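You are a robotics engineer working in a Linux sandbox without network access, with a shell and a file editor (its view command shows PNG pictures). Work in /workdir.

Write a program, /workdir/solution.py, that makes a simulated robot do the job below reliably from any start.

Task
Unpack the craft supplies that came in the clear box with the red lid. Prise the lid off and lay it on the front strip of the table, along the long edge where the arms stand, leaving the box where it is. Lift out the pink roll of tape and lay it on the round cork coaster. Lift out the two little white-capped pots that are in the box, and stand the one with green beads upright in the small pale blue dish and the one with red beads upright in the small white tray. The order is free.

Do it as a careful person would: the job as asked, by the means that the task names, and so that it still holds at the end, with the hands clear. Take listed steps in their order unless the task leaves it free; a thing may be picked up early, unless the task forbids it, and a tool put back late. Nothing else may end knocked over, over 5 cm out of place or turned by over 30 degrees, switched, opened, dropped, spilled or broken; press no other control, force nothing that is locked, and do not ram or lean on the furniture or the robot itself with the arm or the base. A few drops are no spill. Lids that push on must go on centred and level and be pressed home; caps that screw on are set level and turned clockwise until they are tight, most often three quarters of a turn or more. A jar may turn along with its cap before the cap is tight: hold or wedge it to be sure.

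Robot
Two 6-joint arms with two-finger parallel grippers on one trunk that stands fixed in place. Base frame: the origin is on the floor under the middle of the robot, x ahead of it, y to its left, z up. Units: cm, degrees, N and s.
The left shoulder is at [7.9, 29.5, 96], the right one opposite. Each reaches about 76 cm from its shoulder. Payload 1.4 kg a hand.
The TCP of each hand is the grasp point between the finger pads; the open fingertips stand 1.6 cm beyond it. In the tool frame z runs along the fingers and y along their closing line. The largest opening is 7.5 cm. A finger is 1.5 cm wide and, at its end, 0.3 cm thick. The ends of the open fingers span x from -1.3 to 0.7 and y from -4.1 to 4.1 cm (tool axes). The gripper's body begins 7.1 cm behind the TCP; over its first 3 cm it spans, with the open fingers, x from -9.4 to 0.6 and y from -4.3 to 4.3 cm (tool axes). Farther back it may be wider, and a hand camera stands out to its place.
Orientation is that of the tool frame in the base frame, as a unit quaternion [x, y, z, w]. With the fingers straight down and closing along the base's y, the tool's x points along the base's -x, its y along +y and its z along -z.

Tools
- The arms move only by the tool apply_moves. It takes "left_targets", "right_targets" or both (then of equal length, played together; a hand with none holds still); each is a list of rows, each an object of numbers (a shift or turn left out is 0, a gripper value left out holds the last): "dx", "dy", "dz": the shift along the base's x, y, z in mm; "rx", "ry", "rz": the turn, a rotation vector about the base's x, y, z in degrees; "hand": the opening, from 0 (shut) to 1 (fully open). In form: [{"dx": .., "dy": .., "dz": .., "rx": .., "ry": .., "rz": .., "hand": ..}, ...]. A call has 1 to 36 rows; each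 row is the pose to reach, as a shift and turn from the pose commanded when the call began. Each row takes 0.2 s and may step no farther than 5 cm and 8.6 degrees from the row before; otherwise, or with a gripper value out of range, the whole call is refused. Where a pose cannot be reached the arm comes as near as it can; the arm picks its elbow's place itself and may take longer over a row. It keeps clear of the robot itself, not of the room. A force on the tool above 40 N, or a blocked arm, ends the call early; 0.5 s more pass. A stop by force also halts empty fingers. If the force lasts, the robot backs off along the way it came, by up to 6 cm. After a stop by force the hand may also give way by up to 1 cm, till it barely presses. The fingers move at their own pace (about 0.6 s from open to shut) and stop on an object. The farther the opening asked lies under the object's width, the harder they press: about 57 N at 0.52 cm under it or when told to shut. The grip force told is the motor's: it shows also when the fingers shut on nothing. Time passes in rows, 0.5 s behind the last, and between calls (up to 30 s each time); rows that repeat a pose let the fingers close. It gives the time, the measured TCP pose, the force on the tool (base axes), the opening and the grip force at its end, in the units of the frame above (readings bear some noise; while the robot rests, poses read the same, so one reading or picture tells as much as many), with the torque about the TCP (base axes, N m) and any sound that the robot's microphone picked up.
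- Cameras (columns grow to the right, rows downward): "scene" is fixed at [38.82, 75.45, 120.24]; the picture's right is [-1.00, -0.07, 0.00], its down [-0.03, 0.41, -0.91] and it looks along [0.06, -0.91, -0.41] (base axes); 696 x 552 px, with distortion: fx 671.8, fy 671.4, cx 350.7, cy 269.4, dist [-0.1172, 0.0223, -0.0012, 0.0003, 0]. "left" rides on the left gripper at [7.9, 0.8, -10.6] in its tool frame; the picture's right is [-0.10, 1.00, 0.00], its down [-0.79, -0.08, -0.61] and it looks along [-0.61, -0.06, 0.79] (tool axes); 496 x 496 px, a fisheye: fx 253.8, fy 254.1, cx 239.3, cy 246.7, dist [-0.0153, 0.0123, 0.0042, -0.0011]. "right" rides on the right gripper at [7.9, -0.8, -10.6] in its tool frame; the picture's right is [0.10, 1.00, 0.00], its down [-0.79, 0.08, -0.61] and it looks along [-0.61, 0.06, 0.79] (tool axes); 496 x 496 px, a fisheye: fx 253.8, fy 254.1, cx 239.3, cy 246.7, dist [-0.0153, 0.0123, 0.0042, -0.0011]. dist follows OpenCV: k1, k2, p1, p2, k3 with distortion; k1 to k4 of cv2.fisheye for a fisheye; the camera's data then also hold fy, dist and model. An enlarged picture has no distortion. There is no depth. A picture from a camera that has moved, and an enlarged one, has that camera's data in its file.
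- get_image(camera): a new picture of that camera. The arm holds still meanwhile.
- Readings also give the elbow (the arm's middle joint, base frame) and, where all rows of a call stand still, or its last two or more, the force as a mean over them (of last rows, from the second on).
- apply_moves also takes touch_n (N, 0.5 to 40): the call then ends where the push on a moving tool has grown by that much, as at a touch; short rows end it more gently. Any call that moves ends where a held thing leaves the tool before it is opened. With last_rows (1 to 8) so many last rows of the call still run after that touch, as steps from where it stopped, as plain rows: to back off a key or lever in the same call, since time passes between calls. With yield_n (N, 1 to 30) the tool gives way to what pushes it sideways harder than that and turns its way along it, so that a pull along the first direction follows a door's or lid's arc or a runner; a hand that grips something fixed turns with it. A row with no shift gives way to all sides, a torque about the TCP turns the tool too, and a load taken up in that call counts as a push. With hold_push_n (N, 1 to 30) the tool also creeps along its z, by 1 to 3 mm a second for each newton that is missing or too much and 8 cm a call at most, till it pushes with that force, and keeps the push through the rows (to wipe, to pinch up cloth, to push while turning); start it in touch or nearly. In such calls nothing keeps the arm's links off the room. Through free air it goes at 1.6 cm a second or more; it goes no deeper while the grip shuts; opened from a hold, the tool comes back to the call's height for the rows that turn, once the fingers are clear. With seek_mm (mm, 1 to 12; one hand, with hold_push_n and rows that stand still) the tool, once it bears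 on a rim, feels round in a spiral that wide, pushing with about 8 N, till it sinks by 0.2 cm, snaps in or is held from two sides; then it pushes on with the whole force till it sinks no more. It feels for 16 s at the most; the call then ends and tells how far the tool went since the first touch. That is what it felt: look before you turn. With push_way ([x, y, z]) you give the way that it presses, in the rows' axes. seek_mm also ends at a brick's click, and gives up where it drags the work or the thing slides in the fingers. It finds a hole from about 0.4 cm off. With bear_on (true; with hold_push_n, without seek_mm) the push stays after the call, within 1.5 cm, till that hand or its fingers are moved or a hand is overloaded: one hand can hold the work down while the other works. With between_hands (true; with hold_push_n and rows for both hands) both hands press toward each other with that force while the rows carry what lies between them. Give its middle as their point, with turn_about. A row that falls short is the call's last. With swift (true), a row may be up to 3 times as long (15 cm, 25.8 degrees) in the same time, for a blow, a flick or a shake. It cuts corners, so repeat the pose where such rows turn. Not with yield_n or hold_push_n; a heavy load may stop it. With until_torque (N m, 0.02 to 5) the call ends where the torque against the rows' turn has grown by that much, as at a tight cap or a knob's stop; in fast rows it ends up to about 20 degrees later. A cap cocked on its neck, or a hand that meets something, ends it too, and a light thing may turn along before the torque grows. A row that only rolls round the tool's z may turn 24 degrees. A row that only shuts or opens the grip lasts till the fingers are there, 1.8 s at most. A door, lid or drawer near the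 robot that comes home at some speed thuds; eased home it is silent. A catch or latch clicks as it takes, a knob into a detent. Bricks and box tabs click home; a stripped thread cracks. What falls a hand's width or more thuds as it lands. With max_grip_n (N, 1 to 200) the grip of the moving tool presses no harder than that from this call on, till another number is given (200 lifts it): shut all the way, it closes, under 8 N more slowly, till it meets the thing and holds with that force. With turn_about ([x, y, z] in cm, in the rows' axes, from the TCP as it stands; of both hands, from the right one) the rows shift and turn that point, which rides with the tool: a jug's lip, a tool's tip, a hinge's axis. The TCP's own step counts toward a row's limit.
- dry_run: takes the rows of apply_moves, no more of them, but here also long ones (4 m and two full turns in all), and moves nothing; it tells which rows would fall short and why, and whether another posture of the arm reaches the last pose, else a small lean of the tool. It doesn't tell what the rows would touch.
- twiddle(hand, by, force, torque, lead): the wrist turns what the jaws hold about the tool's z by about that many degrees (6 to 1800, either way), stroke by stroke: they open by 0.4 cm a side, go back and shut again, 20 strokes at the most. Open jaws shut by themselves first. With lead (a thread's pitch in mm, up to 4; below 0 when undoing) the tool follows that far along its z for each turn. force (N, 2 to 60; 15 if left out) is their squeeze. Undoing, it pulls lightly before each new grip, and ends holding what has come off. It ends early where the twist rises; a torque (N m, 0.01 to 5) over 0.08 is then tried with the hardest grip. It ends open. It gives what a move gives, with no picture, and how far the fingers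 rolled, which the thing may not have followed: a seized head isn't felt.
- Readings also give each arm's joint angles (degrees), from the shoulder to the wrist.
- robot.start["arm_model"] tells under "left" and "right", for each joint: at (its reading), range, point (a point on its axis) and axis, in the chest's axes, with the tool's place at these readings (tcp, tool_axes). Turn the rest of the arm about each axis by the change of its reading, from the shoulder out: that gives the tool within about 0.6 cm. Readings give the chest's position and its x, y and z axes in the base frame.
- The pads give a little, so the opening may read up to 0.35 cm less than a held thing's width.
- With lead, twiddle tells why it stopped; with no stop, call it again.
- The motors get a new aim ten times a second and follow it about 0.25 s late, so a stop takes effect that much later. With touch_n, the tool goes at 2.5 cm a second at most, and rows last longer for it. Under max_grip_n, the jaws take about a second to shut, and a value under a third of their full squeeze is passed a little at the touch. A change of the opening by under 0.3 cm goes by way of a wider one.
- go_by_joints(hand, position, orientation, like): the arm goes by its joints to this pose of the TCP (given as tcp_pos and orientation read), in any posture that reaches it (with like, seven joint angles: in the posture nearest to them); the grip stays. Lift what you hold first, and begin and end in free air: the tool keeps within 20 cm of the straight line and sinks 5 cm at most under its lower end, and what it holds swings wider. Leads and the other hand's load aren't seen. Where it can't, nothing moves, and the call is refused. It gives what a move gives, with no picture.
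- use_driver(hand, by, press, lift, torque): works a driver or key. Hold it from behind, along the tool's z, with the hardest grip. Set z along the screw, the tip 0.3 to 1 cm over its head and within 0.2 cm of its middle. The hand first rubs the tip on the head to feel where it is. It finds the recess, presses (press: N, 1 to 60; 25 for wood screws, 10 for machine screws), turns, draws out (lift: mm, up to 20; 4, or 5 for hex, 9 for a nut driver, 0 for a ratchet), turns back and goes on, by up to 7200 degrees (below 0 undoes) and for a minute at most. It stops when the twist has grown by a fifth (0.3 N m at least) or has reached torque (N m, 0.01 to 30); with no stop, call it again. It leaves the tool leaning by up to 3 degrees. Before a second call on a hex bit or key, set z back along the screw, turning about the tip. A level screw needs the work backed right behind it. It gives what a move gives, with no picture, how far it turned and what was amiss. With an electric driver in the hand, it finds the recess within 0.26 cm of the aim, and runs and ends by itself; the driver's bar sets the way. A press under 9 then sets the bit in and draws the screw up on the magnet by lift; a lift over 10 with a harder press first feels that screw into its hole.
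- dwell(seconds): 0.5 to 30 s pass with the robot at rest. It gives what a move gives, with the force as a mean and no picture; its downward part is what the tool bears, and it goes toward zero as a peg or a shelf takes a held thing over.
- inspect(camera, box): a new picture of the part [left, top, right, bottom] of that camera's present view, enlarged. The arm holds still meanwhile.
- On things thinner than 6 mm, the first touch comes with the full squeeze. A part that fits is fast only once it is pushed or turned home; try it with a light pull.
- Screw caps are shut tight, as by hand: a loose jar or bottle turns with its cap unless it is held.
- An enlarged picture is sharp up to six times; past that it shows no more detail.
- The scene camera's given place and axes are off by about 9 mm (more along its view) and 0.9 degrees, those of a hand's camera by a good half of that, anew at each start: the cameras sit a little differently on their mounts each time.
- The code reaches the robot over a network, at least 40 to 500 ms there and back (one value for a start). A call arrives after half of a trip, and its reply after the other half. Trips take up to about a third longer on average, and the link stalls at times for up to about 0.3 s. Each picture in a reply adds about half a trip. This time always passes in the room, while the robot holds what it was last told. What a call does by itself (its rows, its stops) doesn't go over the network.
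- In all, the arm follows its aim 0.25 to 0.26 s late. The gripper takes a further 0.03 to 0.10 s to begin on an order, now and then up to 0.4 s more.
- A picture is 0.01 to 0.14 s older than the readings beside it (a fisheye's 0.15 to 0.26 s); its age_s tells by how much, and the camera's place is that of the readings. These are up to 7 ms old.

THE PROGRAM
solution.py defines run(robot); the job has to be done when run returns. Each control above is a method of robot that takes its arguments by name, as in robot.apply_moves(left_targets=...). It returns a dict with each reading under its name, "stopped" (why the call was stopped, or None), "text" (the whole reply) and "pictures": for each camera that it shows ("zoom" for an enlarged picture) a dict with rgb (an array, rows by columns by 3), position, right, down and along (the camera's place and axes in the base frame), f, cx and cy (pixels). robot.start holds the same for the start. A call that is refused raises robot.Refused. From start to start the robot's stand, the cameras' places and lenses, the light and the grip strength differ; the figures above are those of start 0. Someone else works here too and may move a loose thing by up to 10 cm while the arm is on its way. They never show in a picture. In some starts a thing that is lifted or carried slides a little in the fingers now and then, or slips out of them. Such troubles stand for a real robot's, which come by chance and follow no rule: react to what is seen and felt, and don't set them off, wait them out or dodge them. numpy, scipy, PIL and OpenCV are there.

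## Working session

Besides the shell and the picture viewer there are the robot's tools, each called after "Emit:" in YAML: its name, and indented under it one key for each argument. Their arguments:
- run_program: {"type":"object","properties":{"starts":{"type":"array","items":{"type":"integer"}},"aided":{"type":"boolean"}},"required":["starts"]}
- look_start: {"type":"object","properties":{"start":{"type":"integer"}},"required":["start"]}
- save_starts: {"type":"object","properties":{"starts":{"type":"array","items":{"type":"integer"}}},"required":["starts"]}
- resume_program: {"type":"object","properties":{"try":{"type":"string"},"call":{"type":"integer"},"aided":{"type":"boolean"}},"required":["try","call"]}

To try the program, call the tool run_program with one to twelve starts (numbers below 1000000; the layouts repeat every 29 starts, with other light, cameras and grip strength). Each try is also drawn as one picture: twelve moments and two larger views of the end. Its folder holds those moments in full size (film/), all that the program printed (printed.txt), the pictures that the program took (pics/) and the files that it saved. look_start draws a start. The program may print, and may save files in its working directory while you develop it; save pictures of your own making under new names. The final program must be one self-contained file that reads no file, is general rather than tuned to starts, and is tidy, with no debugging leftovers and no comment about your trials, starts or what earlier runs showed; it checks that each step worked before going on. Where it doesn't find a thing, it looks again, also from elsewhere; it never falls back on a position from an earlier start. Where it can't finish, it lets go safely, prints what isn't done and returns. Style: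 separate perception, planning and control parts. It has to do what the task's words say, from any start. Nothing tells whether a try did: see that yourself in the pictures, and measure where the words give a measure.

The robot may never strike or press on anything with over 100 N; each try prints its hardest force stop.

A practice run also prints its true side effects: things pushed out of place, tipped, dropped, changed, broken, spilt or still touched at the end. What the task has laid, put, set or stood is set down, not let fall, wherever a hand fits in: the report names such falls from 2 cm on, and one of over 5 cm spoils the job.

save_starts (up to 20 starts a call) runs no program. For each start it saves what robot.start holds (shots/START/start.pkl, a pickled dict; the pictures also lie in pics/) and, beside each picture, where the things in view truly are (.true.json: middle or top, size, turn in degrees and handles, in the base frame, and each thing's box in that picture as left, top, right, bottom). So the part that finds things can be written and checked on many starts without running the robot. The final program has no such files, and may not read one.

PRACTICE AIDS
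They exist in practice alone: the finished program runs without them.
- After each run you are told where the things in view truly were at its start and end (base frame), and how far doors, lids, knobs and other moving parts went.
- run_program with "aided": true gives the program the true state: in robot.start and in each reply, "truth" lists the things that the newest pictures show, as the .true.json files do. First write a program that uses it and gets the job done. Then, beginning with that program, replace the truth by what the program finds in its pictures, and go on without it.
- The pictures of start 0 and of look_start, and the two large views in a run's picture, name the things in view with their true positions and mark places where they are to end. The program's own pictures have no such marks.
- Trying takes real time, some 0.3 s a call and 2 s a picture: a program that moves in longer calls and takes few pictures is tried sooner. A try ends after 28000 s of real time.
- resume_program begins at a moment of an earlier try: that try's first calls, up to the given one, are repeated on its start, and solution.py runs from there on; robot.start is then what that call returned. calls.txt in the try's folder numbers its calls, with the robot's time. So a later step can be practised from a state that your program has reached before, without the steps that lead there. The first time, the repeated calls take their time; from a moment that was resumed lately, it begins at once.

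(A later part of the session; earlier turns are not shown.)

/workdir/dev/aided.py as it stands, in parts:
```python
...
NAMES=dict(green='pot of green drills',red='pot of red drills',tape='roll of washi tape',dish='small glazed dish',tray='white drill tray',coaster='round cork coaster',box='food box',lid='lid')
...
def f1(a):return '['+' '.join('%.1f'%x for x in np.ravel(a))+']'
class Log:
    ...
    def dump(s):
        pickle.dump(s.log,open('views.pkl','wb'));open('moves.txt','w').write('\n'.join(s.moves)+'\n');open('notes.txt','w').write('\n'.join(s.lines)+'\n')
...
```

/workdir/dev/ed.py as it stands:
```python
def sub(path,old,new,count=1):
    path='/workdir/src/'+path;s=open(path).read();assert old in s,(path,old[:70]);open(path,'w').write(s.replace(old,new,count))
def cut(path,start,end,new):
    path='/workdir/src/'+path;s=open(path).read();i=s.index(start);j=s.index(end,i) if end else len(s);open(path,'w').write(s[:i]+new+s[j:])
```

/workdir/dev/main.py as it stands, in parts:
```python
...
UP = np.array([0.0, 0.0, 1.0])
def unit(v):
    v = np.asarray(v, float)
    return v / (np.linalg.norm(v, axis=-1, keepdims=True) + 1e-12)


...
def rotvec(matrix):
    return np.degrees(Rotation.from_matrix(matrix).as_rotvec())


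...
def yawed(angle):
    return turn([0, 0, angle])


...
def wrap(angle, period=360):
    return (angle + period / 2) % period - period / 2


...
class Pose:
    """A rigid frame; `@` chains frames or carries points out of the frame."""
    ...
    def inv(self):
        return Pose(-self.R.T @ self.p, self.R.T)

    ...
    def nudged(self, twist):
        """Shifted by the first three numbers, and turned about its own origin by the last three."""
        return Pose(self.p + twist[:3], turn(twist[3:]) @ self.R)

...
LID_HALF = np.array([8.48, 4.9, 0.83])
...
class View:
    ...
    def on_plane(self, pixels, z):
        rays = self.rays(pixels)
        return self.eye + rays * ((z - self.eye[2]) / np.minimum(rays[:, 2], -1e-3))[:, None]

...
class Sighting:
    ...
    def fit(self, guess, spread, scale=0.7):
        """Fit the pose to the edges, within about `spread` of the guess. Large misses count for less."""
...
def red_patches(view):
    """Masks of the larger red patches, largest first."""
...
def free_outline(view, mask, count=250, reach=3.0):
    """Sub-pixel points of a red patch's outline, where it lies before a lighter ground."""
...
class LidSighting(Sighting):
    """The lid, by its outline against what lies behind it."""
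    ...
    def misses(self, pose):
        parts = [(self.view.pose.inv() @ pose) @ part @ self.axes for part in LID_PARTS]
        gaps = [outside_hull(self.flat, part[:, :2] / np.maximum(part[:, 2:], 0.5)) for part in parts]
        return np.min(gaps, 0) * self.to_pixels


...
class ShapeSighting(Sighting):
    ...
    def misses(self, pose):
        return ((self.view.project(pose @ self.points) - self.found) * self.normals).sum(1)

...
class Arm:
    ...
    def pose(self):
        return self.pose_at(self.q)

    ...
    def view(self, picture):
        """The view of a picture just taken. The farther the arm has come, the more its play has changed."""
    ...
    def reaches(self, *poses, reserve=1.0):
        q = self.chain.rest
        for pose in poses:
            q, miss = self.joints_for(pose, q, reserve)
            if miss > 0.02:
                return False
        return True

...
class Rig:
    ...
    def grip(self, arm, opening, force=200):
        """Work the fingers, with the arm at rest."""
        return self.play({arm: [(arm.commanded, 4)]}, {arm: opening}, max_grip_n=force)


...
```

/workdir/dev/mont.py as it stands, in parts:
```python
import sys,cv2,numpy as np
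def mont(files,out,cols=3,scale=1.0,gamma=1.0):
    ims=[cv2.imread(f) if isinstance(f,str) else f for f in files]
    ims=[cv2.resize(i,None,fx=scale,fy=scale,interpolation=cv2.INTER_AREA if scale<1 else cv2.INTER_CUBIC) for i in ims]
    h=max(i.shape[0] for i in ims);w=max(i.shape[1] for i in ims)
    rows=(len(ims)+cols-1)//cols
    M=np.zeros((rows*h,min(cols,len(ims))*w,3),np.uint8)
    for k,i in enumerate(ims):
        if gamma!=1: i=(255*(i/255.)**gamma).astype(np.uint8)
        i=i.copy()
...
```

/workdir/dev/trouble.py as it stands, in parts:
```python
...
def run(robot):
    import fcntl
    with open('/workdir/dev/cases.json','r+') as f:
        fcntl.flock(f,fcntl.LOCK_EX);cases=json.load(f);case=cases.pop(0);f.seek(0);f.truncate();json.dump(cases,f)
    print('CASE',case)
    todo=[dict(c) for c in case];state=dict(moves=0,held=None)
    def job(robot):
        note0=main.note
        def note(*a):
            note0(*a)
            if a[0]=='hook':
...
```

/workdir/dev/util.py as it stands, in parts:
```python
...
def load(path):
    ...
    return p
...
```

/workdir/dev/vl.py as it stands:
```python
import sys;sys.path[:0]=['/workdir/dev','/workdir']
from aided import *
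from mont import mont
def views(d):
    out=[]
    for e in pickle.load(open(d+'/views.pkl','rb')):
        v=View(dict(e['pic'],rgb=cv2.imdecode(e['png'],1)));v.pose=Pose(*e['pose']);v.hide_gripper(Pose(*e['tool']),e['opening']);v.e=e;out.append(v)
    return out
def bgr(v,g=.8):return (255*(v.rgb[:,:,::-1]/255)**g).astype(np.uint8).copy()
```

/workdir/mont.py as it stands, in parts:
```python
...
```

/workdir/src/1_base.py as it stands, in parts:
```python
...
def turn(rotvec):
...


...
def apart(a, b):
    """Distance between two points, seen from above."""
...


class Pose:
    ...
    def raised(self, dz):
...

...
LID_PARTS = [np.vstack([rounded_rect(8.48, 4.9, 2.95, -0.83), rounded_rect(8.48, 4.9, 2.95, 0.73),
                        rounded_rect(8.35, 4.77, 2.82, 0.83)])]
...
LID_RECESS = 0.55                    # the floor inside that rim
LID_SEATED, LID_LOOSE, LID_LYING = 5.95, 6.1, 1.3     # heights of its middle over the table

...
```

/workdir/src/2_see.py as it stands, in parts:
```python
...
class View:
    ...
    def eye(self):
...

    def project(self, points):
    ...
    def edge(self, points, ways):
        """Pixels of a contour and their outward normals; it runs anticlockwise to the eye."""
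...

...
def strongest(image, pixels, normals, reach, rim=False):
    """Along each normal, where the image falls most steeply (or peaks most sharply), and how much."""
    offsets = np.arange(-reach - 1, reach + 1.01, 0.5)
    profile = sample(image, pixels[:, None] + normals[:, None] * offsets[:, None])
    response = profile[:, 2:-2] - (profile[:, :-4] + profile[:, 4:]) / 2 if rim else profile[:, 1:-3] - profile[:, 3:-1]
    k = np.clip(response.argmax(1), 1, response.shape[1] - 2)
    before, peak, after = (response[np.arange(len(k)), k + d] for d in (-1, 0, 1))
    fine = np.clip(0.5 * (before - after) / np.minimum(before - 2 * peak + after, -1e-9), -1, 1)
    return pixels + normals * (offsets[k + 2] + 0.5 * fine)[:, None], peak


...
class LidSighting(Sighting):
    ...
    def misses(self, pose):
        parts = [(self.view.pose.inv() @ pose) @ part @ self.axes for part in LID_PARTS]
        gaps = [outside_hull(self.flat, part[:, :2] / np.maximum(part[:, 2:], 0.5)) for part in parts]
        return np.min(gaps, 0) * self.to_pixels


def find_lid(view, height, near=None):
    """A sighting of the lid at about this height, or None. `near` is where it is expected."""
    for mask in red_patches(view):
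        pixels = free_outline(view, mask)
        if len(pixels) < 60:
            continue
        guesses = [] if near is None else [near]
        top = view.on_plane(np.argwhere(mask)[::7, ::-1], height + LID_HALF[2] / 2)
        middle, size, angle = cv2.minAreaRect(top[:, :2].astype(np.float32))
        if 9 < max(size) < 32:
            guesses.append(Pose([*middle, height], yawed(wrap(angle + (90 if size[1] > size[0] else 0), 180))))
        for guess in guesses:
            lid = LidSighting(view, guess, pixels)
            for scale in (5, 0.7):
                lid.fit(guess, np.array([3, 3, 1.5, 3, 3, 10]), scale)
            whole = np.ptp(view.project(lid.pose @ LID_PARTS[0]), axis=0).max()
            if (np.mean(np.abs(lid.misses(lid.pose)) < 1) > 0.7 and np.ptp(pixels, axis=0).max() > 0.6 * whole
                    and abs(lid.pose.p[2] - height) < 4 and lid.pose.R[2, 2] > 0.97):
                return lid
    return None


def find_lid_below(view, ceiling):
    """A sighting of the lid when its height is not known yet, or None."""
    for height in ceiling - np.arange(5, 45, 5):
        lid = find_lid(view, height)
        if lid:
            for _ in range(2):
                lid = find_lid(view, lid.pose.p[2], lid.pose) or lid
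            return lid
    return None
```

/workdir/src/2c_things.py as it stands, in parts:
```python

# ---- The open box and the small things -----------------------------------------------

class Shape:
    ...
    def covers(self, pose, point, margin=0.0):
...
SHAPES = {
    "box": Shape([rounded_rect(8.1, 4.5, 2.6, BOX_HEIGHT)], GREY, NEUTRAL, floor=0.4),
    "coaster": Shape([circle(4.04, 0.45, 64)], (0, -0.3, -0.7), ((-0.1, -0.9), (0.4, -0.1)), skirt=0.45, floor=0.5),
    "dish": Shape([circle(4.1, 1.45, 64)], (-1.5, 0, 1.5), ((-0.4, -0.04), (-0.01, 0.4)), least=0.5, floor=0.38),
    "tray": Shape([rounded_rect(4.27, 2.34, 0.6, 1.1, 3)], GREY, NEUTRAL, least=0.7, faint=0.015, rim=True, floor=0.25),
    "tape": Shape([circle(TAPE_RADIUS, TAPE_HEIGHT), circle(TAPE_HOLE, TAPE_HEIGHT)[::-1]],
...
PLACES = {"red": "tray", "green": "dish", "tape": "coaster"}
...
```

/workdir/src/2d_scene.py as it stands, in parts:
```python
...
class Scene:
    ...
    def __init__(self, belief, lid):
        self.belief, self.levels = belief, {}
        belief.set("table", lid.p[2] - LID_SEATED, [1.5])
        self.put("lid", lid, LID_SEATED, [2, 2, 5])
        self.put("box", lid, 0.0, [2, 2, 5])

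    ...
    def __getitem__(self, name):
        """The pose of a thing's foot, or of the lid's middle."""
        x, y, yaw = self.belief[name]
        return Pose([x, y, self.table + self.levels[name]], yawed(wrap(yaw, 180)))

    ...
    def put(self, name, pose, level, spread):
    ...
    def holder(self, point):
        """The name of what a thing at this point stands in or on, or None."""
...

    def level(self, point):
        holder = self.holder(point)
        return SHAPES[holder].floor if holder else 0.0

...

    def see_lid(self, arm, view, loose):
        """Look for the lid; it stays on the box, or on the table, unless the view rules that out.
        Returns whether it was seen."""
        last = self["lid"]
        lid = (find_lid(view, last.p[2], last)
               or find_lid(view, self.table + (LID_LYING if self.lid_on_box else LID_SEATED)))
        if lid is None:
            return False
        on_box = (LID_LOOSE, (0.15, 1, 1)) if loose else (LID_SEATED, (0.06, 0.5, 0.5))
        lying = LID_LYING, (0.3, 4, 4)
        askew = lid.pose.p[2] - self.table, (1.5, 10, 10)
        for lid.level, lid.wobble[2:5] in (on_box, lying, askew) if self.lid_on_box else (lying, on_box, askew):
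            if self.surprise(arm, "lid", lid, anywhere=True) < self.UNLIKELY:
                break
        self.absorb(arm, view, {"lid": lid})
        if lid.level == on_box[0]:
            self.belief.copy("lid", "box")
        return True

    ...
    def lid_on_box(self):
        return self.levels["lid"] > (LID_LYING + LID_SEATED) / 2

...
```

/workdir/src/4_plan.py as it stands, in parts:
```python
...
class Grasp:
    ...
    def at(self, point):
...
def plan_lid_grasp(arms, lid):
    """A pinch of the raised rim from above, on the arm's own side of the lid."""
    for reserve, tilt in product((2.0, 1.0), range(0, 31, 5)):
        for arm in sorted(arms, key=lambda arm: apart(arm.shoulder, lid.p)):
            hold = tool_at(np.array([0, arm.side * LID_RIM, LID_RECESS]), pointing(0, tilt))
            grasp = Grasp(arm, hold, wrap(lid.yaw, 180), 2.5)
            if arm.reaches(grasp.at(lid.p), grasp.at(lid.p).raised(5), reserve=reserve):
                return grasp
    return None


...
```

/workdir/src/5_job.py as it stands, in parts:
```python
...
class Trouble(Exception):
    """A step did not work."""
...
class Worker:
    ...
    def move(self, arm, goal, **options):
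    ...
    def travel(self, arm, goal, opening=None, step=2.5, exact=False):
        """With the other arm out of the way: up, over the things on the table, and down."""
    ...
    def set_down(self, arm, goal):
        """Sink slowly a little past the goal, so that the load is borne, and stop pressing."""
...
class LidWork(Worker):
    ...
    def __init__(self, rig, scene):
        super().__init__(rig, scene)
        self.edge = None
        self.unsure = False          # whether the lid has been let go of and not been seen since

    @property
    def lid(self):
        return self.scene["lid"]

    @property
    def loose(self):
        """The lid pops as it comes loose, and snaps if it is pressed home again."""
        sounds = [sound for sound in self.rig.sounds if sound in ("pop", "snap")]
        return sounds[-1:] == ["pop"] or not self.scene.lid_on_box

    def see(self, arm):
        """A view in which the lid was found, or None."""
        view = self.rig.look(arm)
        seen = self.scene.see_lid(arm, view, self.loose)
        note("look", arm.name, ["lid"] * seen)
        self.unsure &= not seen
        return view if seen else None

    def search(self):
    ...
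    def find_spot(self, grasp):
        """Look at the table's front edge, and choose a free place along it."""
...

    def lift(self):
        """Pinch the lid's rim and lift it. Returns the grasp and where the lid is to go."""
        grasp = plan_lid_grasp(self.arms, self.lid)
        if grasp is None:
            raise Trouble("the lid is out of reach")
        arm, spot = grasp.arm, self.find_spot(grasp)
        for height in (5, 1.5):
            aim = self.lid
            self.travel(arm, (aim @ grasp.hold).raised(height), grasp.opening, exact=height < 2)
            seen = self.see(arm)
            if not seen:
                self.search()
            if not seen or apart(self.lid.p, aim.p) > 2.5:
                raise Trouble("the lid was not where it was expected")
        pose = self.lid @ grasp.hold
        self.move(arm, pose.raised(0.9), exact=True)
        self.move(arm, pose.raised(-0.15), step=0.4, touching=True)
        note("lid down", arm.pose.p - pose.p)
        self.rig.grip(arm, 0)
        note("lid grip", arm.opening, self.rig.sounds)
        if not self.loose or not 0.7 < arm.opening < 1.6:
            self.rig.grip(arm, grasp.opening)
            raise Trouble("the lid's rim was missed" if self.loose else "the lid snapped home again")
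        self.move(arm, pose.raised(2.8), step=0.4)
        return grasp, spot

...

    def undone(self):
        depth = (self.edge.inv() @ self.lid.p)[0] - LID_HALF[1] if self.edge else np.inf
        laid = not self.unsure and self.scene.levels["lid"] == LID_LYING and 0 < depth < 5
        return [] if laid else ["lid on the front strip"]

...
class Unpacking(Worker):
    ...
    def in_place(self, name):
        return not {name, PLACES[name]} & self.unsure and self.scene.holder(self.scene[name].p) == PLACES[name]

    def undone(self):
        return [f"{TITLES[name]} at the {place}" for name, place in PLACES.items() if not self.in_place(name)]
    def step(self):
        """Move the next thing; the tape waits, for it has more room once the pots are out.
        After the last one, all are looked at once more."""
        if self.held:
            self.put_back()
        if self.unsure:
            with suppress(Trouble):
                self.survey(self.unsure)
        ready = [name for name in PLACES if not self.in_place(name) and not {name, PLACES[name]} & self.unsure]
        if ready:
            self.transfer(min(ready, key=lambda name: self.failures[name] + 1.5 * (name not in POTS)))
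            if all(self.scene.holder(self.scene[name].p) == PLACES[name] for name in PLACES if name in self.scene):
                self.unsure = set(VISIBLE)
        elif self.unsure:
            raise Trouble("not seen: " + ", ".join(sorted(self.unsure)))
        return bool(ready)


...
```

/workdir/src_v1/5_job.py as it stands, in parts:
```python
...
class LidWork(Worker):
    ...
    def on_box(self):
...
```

```bash
cd /workdir; cat > dev/slides.py <<'E'
from vl import *
import glob,re
for d in sorted(glob.glob('runs/04[2-9]*')+glob.glob('runs/051*')):
    try: L=pickle.load(open(d+'/views.pkl','rb'))
    except Exception: continue
    out=[]
    for n in ('green','red','tape'):
        rel=[]
        for e in L:
            t=e['truth'].get(NAMES[n])
            if t and t['foot_top_z'][0]>76.5 and np.linalg.norm(t['centre']-e['tool'][0])<5:
                rel.append(Pose(*e['read']).inv()@np.array(t['centre']))
        if len(rel)>1: out.append('%s %s'%(n,f1(rel[-1]-rel[0])))
    print(d[5:],*out)
E
python dev/slides.py
```

```text
042_start101
042_start105
042_start111
042_start112
043_start116 green [0.2 -0.1 -0.0] red [0.1 -0.2 -0.2] tape [-0.0 -0.0 0.0]
043_start117 green [0.0 -0.2 0.0] red [0.0 -0.2 -0.1] tape [0.1 -0.0 -0.0]
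043_start118 green [0.2 -0.2 -0.3] red [0.1 -0.1 -0.3] tape [-0.0 0.0 -0.1]
043_start119 green [-0.0 0.1 0.1] red [0.0 -0.2 -0.2] tape [0.1 -0.1 0.0]
043_start120 green [0.0 -0.4 0.0] red [-0.0 0.2 -0.2] tape [-0.0 -0.0 -0.0]
043_start121 green [-0.1 -0.2 0.0] red [-0.1 0.1 -0.1] tape [0.0 0.0 0.0]
043_start122 green [-0.2 0.3 0.0] red [-0.2 -0.1 -0.1] tape [-0.1 0.0 0.0]
043_start123 green [0.8 -0.4 -0.3] red [0.1 -0.8 -0.4] tape [-0.0 0.0 -0.0]
043_start124 green [0.0 -0.3 -0.1] red [0.1 -0.3 -0.2] tape [0.1 -0.1 0.1]
043_start125 green [-0.1 0.1 0.1] red [0.1 -0.2 -0.2] tape [-0.0 -0.1 0.1]
043_start126 green [0.3 -0.2 -0.1] red [0.3 -0.3 -0.1] tape [0.0 0.1 0.0]
043_start127 green [0.8 -0.4 -0.2] red [0.4 -0.7 -0.3] tape [-0.0 -0.0 0.0]
045_start129
045_start130 green [-0.0 -0.0 -0.0] red [0.4 0.4 -0.3]
045_start133
049_start129 green [0.2 -0.2 0.0] red [0.0 -0.1 -0.2] tape [0.1 0.1 0.0]
049_start130 green [-0.1 0.1 -0.1] red [-0.3 0.4 -0.0] tape [-0.1 -0.1 -0.1]
049_start133 green [-0.0 0.1 0.0] red [-0.3 0.2 -0.2] tape [0.1 0.0 -0.0]
049_start134 green [0.2 -0.2 -0.0] red [-0.0 -0.0 -0.0] tape [-0.1 -0.2 -0.0]
049_start135 green [0.1 -0.1 -0.1] red [-0.0 0.1 -0.2] tape [-0.1 0.0 0.0]
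049_start136 green [0.4 -0.3 -0.1] red [0.4 -0.2 -0.3] tape [0.1 0.0 -0.0]
049_start137 green [0.0 0.3 0.1] red [0.2 -0.2 -0.1] tape [-0.1 0.0 -0.0]
049_start138 green [-0.0 -0.0 0.0] red [-0.1 0.0 -0.1] tape [0.1 -0.0 -0.0]
049_start139 green [0.0 -0.3 -0.1] red [-0.1 0.0 -0.0] tape [0.0 0.1 -0.1]
051_start140 green [0.1 -0.3 -0.2] red [0.0 -0.1 -0.2] tape [-0.0 -0.3 -0.0]
051_start141 green [-0.1 0.1 0.0] red [-0.2 0.0 -0.1] tape [-0.0 0.2 -0.0]
051_start142 green [0.7 -0.5 -0.0] red [0.5 -0.6 0.1] tape [0.0 -0.1 0.0]
051_start143 green [0.0 0.3 -0.0] red [0.1 -0.2 -0.2] tape [0.0 0.0 -0.0]
051_start144 green [-0.1 0.5 0.1] red [-0.1 0.5 -0.0] tape [0.0 0.3 0.1]
051_start146 red [0.1 -0.4 -0.2] tape [-0.0 -0.1 0.0]
051_start148 green [0.3 -0.4 -0.2] red [0.5 -0.3 -0.4] tape [0.0 -0.1 -0.0]
051_start149 green [-0.0 -0.2 -0.1] red [0.0 0.1 -0.2] tape [-0.0 -0.0 0.1]
```

```bash
cd /workdir; cp -r src src_050; cat > dev/leantest.py <<'E'
from vl import *
import time
vs=views('runs/051_start149')
for k in range(9,30):
    v=vs[k];t=v.e['truth']['lid'];tab=v.e['table'];box=v.e['box'][0]
    mask=red_patches(v)[0];pixels=free_outline(v,mask);height=tab+3.5
    top = v.on_plane(np.argwhere(mask)[::7, ::-1], height + LID_HALF[2] / 2)
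    middle, size, angle = cv2.minAreaRect(top[:, :2].astype(np.float32))
    g=Pose([*middle, height], yawed(wrap(angle + (90 if size[1] > size[0] else 0), 180)))
    out=[]
    for tl in (0,20,45):
        guess=g.nudged(np.r_[0,0,0,tl*unit(np.cross(UP,g.p-box))])
        lid=LidSighting(v,guess,pixels)
        for s in (5,.7): lid.fit(guess,np.array([3,3,1.5,20,20,10]),s)
        m=np.abs(lid.misses(lid.pose))
        out.append('%s %s %.2f %.2f'%(f1(lid.pose.p-t['centre']),rotvec(lid.pose.R).round(0),np.mean(m<1),np.minimum(m,2).mean()))
    print(k,t['tilt'],len(pixels),' | '.join(out))
E
python dev/leantest.py
```

```text
9 46 389 [0.6 -1.2 -2.3] [ -0. -16.   1.] 0.44 1.17 | [0.5 -0.2 -0.4] [-46.  -1.   0.] 0.80 0.51 | [0.5 -0.2 -0.4] [-46.  -1.   0.] 0.80 0.51
10 46 205 [0.8 -1.2 -2.8] [ -6. -10.   5.] 0.76 0.65 | [0.5 -0.0 -0.8] [-44.  -0.   0.] 1.00 0.20 | [0.5 -0.0 -0.8] [-44.  -0.   0.] 1.00 0.20
11 46 223 [0.4 -1.0 -1.9] [-14.  -5.   0.] 0.64 0.79 | [0.0 -0.0 -0.2] [-48.  -1.  -0.] 0.89 0.34 | [0.0 -0.0 -0.2] [-48.  -1.  -0.] 0.89 0.34
12 46 220 [0.2 -0.9 -1.5] [-9. -3.  0.] 0.74 0.63 | [0.0 -0.0 -0.2] [-48.  -1.  -0.] 0.89 0.35 | [0.0 -0.0 -0.2] [-48.  -1.  -0.] 0.89 0.35
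13 46 237 [-0.0 -0.9 -1.6] [-5. -3.  0.] 0.63 0.81 | [0.1 0.3 -0.2] [-49.   0.   1.] 0.93 0.29 | [0.1 0.3 -0.2] [-49.   0.   1.] 0.92 0.29
14 46 390 [0.3 -1.2 -2.2] [  1. -16.   0.] 0.46 1.13 | [0.2 -0.2 -0.4] [-46.  -1.   0.] 0.81 0.47 | [0.2 -0.2 -0.4] [-46.  -1.   0.] 0.80 0.47
15 46 194 [0.9 -1.2 -1.6] [ 10. -42.  29.] 0.49 1.08 | [0.8 -1.7 -3.9] [ -9. -21.  10.] 0.90 0.43 | [5.8 -4.4 3.1] [38. 57. 64.] 0.39 1.34
16 46 225 [0.3 -0.9 -1.9] [-12.  -1.  -0.] 0.71 0.70 | [-0.0 -0.0 -0.3] [-48.  -1.  -0.] 0.89 0.36 | [-0.0 -0.0 -0.3] [-48.  -1.  -0.] 0.89 0.36
17 46 232 [0.1 -0.9 -1.7] [-5. -1.  1.] 0.68 0.76 | [0.1 -0.9 -1.7] [-5. -1.  1.] 0.68 0.76 | [0.2 0.3 -0.5] [-50.   1.   1.] 0.93 0.31
18 46 187 [0.3 -1.0 -2.0] [-16.  -0.   1.] 0.72 0.75 | [0.3 -0.3 -1.5] [-42.  -0.   1.] 0.80 0.52 | [0.3 0.2 -1.0] [-52.   0.   1.] 0.89 0.37
19 46 221 [0.6 -0.7 -2.8] [-10.  -3.   1.] 0.74 0.69 | [0.2 0.3 -1.0] [-49.  -2.   1.] 0.91 0.32 | [0.2 0.3 -1.0] [-49.  -2.   1.] 0.91 0.32
20 46 222 [0.6 -0.7 -2.7] [-10.  -3.   1.] 0.73 0.69 | [0.6 -0.7 -2.7] [-10.  -3.   1.] 0.73 0.69 | [0.2 0.2 -1.0] [-49.  -2.   1.] 0.91 0.33
21 46 225 [0.2 -0.9 -1.9] [-1. -0.  1.] 0.74 0.68 | [0.2 -0.9 -1.9] [-1. -0.  1.] 0.74 0.67 | [0.3 0.3 -0.7] [-51.   0.   1.] 0.91 0.32
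22 46 187 [0.3 -0.9 -2.1] [-14.  -0.   1.] 0.70 0.75 | [0.3 -0.9 -2.1] [-15.  -0.   1.] 0.71 0.76 | [0.4 0.4 -1.2] [-51.   0.   2.] 0.92 0.32
23 46 387 [0.4 -1.2 -3.1] [ -0. -16.   1.] 0.45 1.16 | [0.3 -0.2 -1.3] [-46.  -1.   1.] 0.83 0.47 | [0.3 -0.2 -1.3] [-46.  -1.   1.] 0.83 0.47
24 46 194 [0.9 -1.3 -2.0] [ 12. -42.  30.] 0.52 1.06 | [5.4 -4.4 4.3] [39. 56. 63.] 0.35 1.35 | [5.5 -4.4 4.1] [39. 57. 64.] 0.38 1.34
25 46 234 [0.1 -1.0 -2.2] [-9. -3.  0.] 0.69 0.68 | [0.1 -1.0 -2.2] [-9. -3.  0.] 0.71 0.68 | [-0.1 -0.1 -0.9] [-48.  -0.   0.] 0.86 0.40
26 46 229 [0.2 -0.8 -1.8] [-2.  1.  1.] 0.71 0.71 | [0.2 -0.9 -2.0] [-4. -1.  1.] 0.70 0.75 | [0.3 0.4 -0.6] [-51.   1.   1.] 0.91 0.33
27 46 188 [0.2 -1.0 -2.1] [-15.   0.   1.] 0.71 0.75 | [0.2 -1.0 -2.1] [-15.  -0.   1.] 0.71 0.75 | [0.3 0.3 -1.1] [-52.   0.   1.] 0.88 0.36
28 47 225 [1.1 -0.7 -2.9] [-10.  -1.   1.] 0.64 0.85 | [1.1 -0.7 -3.0] [-12.  -2.   1.] 0.63 0.87 | [0.2 0.3 -1.1] [-49.  -1.   1.] 0.89 0.37
29 47 224 [0.3 -0.8 -2.1] [-2.  0.  1.] 0.75 0.65 | [0.3 -0.8 -2.1] [-2.  0.  1.] 0.75 0.65 | [0.4 0.3 -1.0] [-51.   1.   2.] 0.91 0.32
```

```bash
cd /workdir; cat > /tmp/e.py <<'E'
import sys;sys.path.insert(0,'/workdir/dev')
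from ed import *
sub('1_base.py','''LID_SEATED, LID_LOOSE, LID_LYING = 5.95, 6.1, 1.3     # heights of its middle over the table''',
'''LID_SEATED, LID_LOOSE, LID_LEANING, LID_LYING = 5.95, 6.1, 4.0, 1.3      # heights of its middle over the table''')
sub('2_see.py','''    response = profile[:, 2:-2] - (profile[:, :-4] + profile[:, 4:]) / 2 if rim else profile[:, 1:-3] - profile[:, 3:-1]
''','''    if rim:
        response = profile[:, 2:-2] - (profile[:, :-4] + profile[:, 4:]) / 2
    else:
        response = profile[:, 1:-3] - profile[:, 3:-1]
''')
cut('2_see.py','''        return np.min(gaps, 0) * self.to_pixels
''','''def find_lid_below''','''        return np.min(gaps, 0) * self.to_pixels

    def error(self):
        return float(np.minimum(np.abs(self.misses(self.pose)), 2).mean())


def find_lid(view, height, near=None, prop=None):
    """A sighting of the lid at about this height, or None. `near` is where it is expected.
    It is taken to be level or, with `prop`, to lean against the box that stands there."""
    level = prop is None
    spread = np.array([3, 3, 1.5, 3, 3, 10] if level else [3, 3, 1.5, 20, 20, 10])
    for mask in red_patches(view):
        pixels = free_outline(view, mask)
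        if len(pixels) < 60:
            continue
        guesses = [] if near is None else [near]
        top = view.on_plane(np.argwhere(mask)[::7, ::-1], height + LID_HALF[2] / 2)
        middle, size, angle = cv2.minAreaRect(top[:, :2].astype(np.float32))
        if 9 < max(size) < 32:
            guesses.append(Pose([*middle, height], yawed(wrap(angle + (90 if size[1] > size[0] else 0), 180))))
        if not level:
            guesses = [Pose(guess.p, turn(45 * unit(np.cross(UP, guess.p - prop))) @ guess.R)
                       for guess in guesses if apart(guess.p, prop) < 15]
        for guess in guesses:
            lid = LidSighting(view, guess, pixels)
            for scale in (5, 0.7):
                lid.fit(guess, spread, scale)
            whole = np.ptp(view.project(lid.pose @ LID_PARTS[0]), axis=0).max()
            if (np.mean(np.abs(lid.misses(lid.pose)) < 1) > 0.7 and np.ptp(pixels, axis=0).max() > 0.6 * whole
                    and abs(lid.pose.p[2] - height) < 4 and (lid.pose.R[2, 2] > 0.97) == level):
                return lid
    return None


''')
sub('2c_things.py','# ---- The open box and the small things -----------------------------------------------','# ---- The small things ----------------------------------------------------------------')
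sub('2d_scene.py','''        self.belief, self.levels = belief, {}
''','''        self.belief, self.levels = belief, {}
        self.lean = np.eye(3)        # the lid's turn out of the level
''')
sub('2d_scene.py','''        """The pose of a thing's foot, or of the lid's middle."""''','''        """The level pose of a thing's foot, or of the lid's middle."""''')
sub('2d_scene.py','''    def level(self, point):''','''    def seated(self, name):
        """Whether a thing is in the inner half of its place, and so clear of the rim."""
        place, shape = PLACES[name], SHAPES[PLACES[name]]
        return name in self and place in self and shape.covers(self[place], self[name].p, -shape.half.min() / 2)

    def level(self, point):''')
cut('2d_scene.py','''    def see_lid(self''','''        on_box = (LID_LOOSE''','''    def see_lid(self, arm, view, loose, carried=False):
        """Look for the lid; it stays on the box, or on the table, unless the view rules that out.
        Once carried, it may also have fallen against the box. Returns whether it was seen."""
        last = self["lid"]
        lid = (find_lid(view, last.p[2], last)
               or find_lid(view, self.table + (LID_LYING if self.lid_on_box else LID_SEATED)))
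        leaning = carried and find_lid(view, self.table + LID_LEANING, prop=self["box"].p)
        if leaning and (lid is None or leaning.error() < 0.75 * lid.error()):
            self.put("lid", leaning.pose, leaning.pose.p[2] - self.table, [0.5, 0.5, 3])
            self.lean = leaning.pose.R @ yawed(-leaning.pose.yaw)
            return True
        if lid is None:
            return False
        self.lean = np.eye(3)
''')
sub('2d_scene.py','''        return self.levels["lid"] > (LID_LYING + LID_SEATED) / 2''','''        return self.levels["lid"] > (LID_LYING + LID_LEANING) / 2''')
sub('4_plan.py','''            grasp = Grasp(arm, hold, wrap(lid.yaw, 180), 2.5)
            if arm.reaches(grasp.at(lid.p), grasp.at(lid.p).raised(5), reserve=reserve):
                return grasp
''','''            if arm.reaches(lid @ hold, lid @ hold.raised(5), reserve=reserve):
                return Grasp(arm, hold, lid.yaw, 2.5)
''')
sub('5_job.py','''        self.edge = None
        self.unsure = False          # whether the lid has been let go of and not been seen since

    @property
    def lid(self):
        return self.scene["lid"]
''','''        self.edge = None
        self.carried = False
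        self.unsure = False          # whether the lid has been let go of and not been seen since

    @property
    def lid(self):
        return Pose(self.scene["lid"].p, self.scene.lean @ self.scene["lid"].R)
''')
sub('5_job.py','''self.scene.see_lid(arm, view, self.loose)''','''self.scene.see_lid(arm, view, self.loose, self.carried)''')
sub('5_job.py','''        return sounds[-1:] == ["pop"] or not self.scene.lid_on_box''','''        return sounds[-1:] == ["pop"] or not self.scene.lid_on_box''')
cut('5_job.py','''    def lift(self):''','''    def undone(self):''','''    def pinch(self):
        """Take the lid by its rim. Returns the grasp and where the lid is to go."""
        grasp = plan_lid_grasp(self.arms, self.lid)
        if grasp is None:
            raise Trouble("the lid is out of reach")
        arm, spot = grasp.arm, self.find_spot(grasp)
        for height in (5, 1.5):
            aim = self.lid
            self.travel(arm, aim @ grasp.hold.raised(height), grasp.opening, exact=height < 2)
            seen = self.see(arm)
            if not seen:
                self.search()
            if not seen or apart(self.lid.p, aim.p) > 2.5 or aim.R[:, 2] @ self.lid.R[:, 2] < 0.97:
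                raise Trouble("the lid was not where it was expected")
        self.move(arm, self.lid @ grasp.hold.raised(0.9), exact=True)
        self.move(arm, self.lid @ grasp.hold.raised(-0.15), step=0.4, touching=True)
        note("lid down", arm.pose.p - (self.lid @ grasp.hold).p)
        self.rig.grip(arm, 0)
        note("lid grip", arm.opening, self.rig.sounds)
        if not self.loose or not 0.7 < arm.opening < 1.6:
            self.rig.grip(arm, grasp.opening)
            raise Trouble("the lid's rim was missed" if self.loose else "the lid snapped home again")
        return grasp, spot

    def lay(self):
        """Lift the lid, carry it level past the box's side, and set it down."""
        grasp, spot = self.pinch()
        arm, pose, scene = grasp.arm, spot @ grasp.hold, self.scene
        height = (LID_LOOSE if scene.lid_on_box else LID_LYING) + 2.8
        try:
            self.move(arm, scene["lid"].raised(height - scene.levels["lid"]) @ grasp.hold, step=0.4)
            if scene.lid_on_box:
                self.move(arm, scene["box"] @ Pose([0, 13 * arm.side, height]) @ grasp.hold, step=1.5)
            self.move(arm, pose.raised(2.2), step=1.5)
            self.move(arm, pose.raised(1.0), step=1)
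            self.set_down(arm, pose.raised(-0.2))
        finally:
            scene.put("lid", grasp.foot, LID_LYING, [1, 1, 5])
            self.carried = self.unsure = True
            self.rig.grip(arm, grasp.opening)
        self.move(arm, arm.pose.raised(7), step=1.5)
        self.see(arm)
        note("lid laid", self.edge.inv() @ self.lid.p)

''')
sub('5_job.py','''self.scene.holder(self.scene[name].p) == PLACES[name]

    def undone''','''self.scene.seated(name)

    def undone''')
sub('5_job.py','''            if all(self.scene.holder(self.scene[name].p) == PLACES[name] for name in PLACES if name in self.scene):''','''            if all(map(self.scene.seated, PLACES)):''')
E
python /tmp/e.py; awk 'length>120{print FILENAME": "FNR}' src/*.py; cat dev/build.sh; diff -r src_050 src | head -150
```

```text
cd /workdir; cat src/[0-9]*.py > dev/main.py
diff -r src_050/1_base.py src/1_base.py
137c137
< LID_SEATED, LID_LOOSE, LID_LYING = 5.95, 6.1, 1.3     # heights of its middle over the table
---
> LID_SEATED, LID_LOOSE, LID_LEANING, LID_LYING = 5.95, 6.1, 4.0, 1.3      # heights of its middle over the table
diff -r src_050/2_see.py src/2_see.py
106c106,109
<     response = profile[:, 2:-2] - (profile[:, :-4] + profile[:, 4:]) / 2 if rim else profile[:, 1:-3] - profile[:, 3:-1]
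---
>     if rim:
>         response = profile[:, 2:-2] - (profile[:, :-4] + profile[:, 4:]) / 2
>     else:
>         response = profile[:, 1:-3] - profile[:, 3:-1]
229a233,234
>     def error(self):
>         return float(np.minimum(np.abs(self.misses(self.pose)), 2).mean())
231,232c236,241
< def find_lid(view, height, near=None):
<     """A sighting of the lid at about this height, or None. `near` is where it is expected."""
---
> 
> def find_lid(view, height, near=None, prop=None):
>     """A sighting of the lid at about this height, or None. `near` is where it is expected.
>     It is taken to be level or, with `prop`, to lean against the box that stands there."""
>     level = prop is None
>     spread = np.array([3, 3, 1.5, 3, 3, 10] if level else [3, 3, 1.5, 20, 20, 10])
241a251,253
>         if not level:
>             guesses = [Pose(guess.p, turn(45 * unit(np.cross(UP, guess.p - prop))) @ guess.R)
>                        for guess in guesses if apart(guess.p, prop) < 15]
245c257
<                 lid.fit(guess, np.array([3, 3, 1.5, 3, 3, 10]), scale)
---
>                 lid.fit(guess, spread, scale)
248c260
<                     and abs(lid.pose.p[2] - height) < 4 and lid.pose.R[2, 2] > 0.97):
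---
>                     and abs(lid.pose.p[2] - height) < 4 and (lid.pose.R[2, 2] > 0.97) == level):
diff -r src_050/2c_things.py src/2c_things.py
3c3
< # ---- The open box and the small things -----------------------------------------------
---
> # ---- The small things ----------------------------------------------------------------
diff -r src_050/2d_scene.py src/2d_scene.py
55a56
>         self.lean = np.eye(3)        # the lid's turn out of the level
64c65
<         """The pose of a thing's foot, or of the lid's middle."""
---
>         """The level pose of a thing's foot, or of the lid's middle."""
83a85,89
>     def seated(self, name):
>         """Whether a thing is in the inner half of its place, and so clear of the rim."""
>         place, shape = PLACES[name], SHAPES[PLACES[name]]
>         return name in self and place in self and shape.covers(self[place], self[name].p, -shape.half.min() / 2)
> 
131c137
<     def see_lid(self, arm, view, loose):
---
>     def see_lid(self, arm, view, loose, carried=False):
133c139
<         Returns whether it was seen."""
---
>         Once carried, it may also have fallen against the box. Returns whether it was seen."""
136a143,147
>         leaning = carried and find_lid(view, self.table + LID_LEANING, prop=self["box"].p)
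>         if leaning and (lid is None or leaning.error() < 0.75 * lid.error()):
>             self.put("lid", leaning.pose, leaning.pose.p[2] - self.table, [0.5, 0.5, 3])
>             self.lean = leaning.pose.R @ yawed(-leaning.pose.yaw)
>             return True
138a150
>         self.lean = np.eye(3)
152c164
<         return self.levels["lid"] > (LID_LYING + LID_SEATED) / 2
---
>         return self.levels["lid"] > (LID_LYING + LID_LEANING) / 2
diff -r src_050/4_plan.py src/4_plan.py
81,83c81,82
<             grasp = Grasp(arm, hold, wrap(lid.yaw, 180), 2.5)
<             if arm.reaches(grasp.at(lid.p), grasp.at(lid.p).raised(5), reserve=reserve):
<                 return grasp
---
>             if arm.reaches(lid @ hold, lid @ hold.raised(5), reserve=reserve):
>                 return Grasp(arm, hold, lid.yaw, 2.5)
diff -r src_050/5_job.py src/5_job.py
95a96
>         self.carried = False
100c101
<         return self.scene["lid"]
---
>         return Pose(self.scene["lid"].p, self.scene.lean @ self.scene["lid"].R)
111c112
<         seen = self.scene.see_lid(arm, view, self.loose)
---
>         seen = self.scene.see_lid(arm, view, self.loose, self.carried)
198,199c199,200
<     def lift(self):
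<         """Pinch the lid's rim and lift it. Returns the grasp and where the lid is to go."""
---
>     def pinch(self):
>         """Take the lid by its rim. Returns the grasp and where the lid is to go."""
206c207
<             self.travel(arm, (aim @ grasp.hold).raised(height), grasp.opening, exact=height < 2)
---
>             self.travel(arm, aim @ grasp.hold.raised(height), grasp.opening, exact=height < 2)
210c211
<             if not seen or apart(self.lid.p, aim.p) > 2.5:
---
>             if not seen or apart(self.lid.p, aim.p) > 2.5 or aim.R[:, 2] @ self.lid.R[:, 2] < 0.97:
212,215c213,215
<         pose = self.lid @ grasp.hold
<         self.move(arm, pose.raised(0.9), exact=True)
<         self.move(arm, pose.raised(-0.15), step=0.4, touching=True)
<         note("lid down", arm.pose.p - pose.p)
---
>         self.move(arm, self.lid @ grasp.hold.raised(0.9), exact=True)
>         self.move(arm, self.lid @ grasp.hold.raised(-0.15), step=0.4, touching=True)
>         note("lid down", arm.pose.p - (self.lid @ grasp.hold).p)
221d220
<         self.move(arm, pose.raised(2.8), step=0.4)
225,226c224,227
<         grasp, spot = self.lift()
<         arm, pose = grasp.arm, spot @ grasp.hold
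---
>         """Lift the lid, carry it level past the box's side, and set it down."""
>         grasp, spot = self.pinch()
>         arm, pose, scene = grasp.arm, spot @ grasp.hold, self.scene
>         height = (LID_LOOSE if scene.lid_on_box else LID_LYING) + 2.8
228,229c229,231
<             if self.scene.lid_on_box:
<                 self.move(arm, (self.lid @ Pose([0, 13 * arm.side, 2.8])) @ grasp.hold, step=1.5)
---
>             self.move(arm, scene["lid"].raised(height - scene.levels["lid"]) @ grasp.hold, step=0.4)
>             if scene.lid_on_box:
>                 self.move(arm, scene["box"] @ Pose([0, 13 * arm.side, height]) @ grasp.hold, step=1.5)
234,235c236,237
<             self.scene.put("lid", grasp.foot, LID_LYING, [1, 1, 5])
<             self.unsure = True
---
>             scene.put("lid", grasp.foot, LID_LYING, [1, 1, 5])
>             self.carried = self.unsure = True
425c427
<         return not {name, PLACES[name]} & self.unsure and self.scene.holder(self.scene[name].p) == PLACES[name]
---
>         return not {name, PLACES[name]} & self.unsure and self.scene.seated(name)
441c443
<             if all(self.scene.holder(self.scene[name].p) == PLACES[name] for name in PLACES if name in self.scene):
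---
>             if all(map(self.scene.seated, PLACES)):
```

```bash
cd /workdir; cat > /tmp/e.py <<'E'
import sys;sys.path.insert(0,'/workdir/dev')
from ed import *
sub('2d_scene.py','''        if lid.level == on_box[0]:''','''        if lid.level == on_box[0] and not carried:''')
E
python /tmp/e.py; cat runs/051_start149/printed.txt | head -1; python - <<'E'
import json
c=[[{'on':'grip','nth':1,'after':1,'share':0.7}]]+[[{'on':'lid grip','after':1,'share':s}] for s in (0.4,0.4,0.3,0.5,0.35,0.45)]
json.dump(c,open('/workdir/dev/cases.json','w'))
E
sh dev/build.sh; printf "import sys;sys.path.insert(0,'/workdir/dev')\nfrom trouble import run\n" > solution.py
```

```text
CASE [{'on': 'lid grip', 'after': 1, 'share': 0.4}]
```

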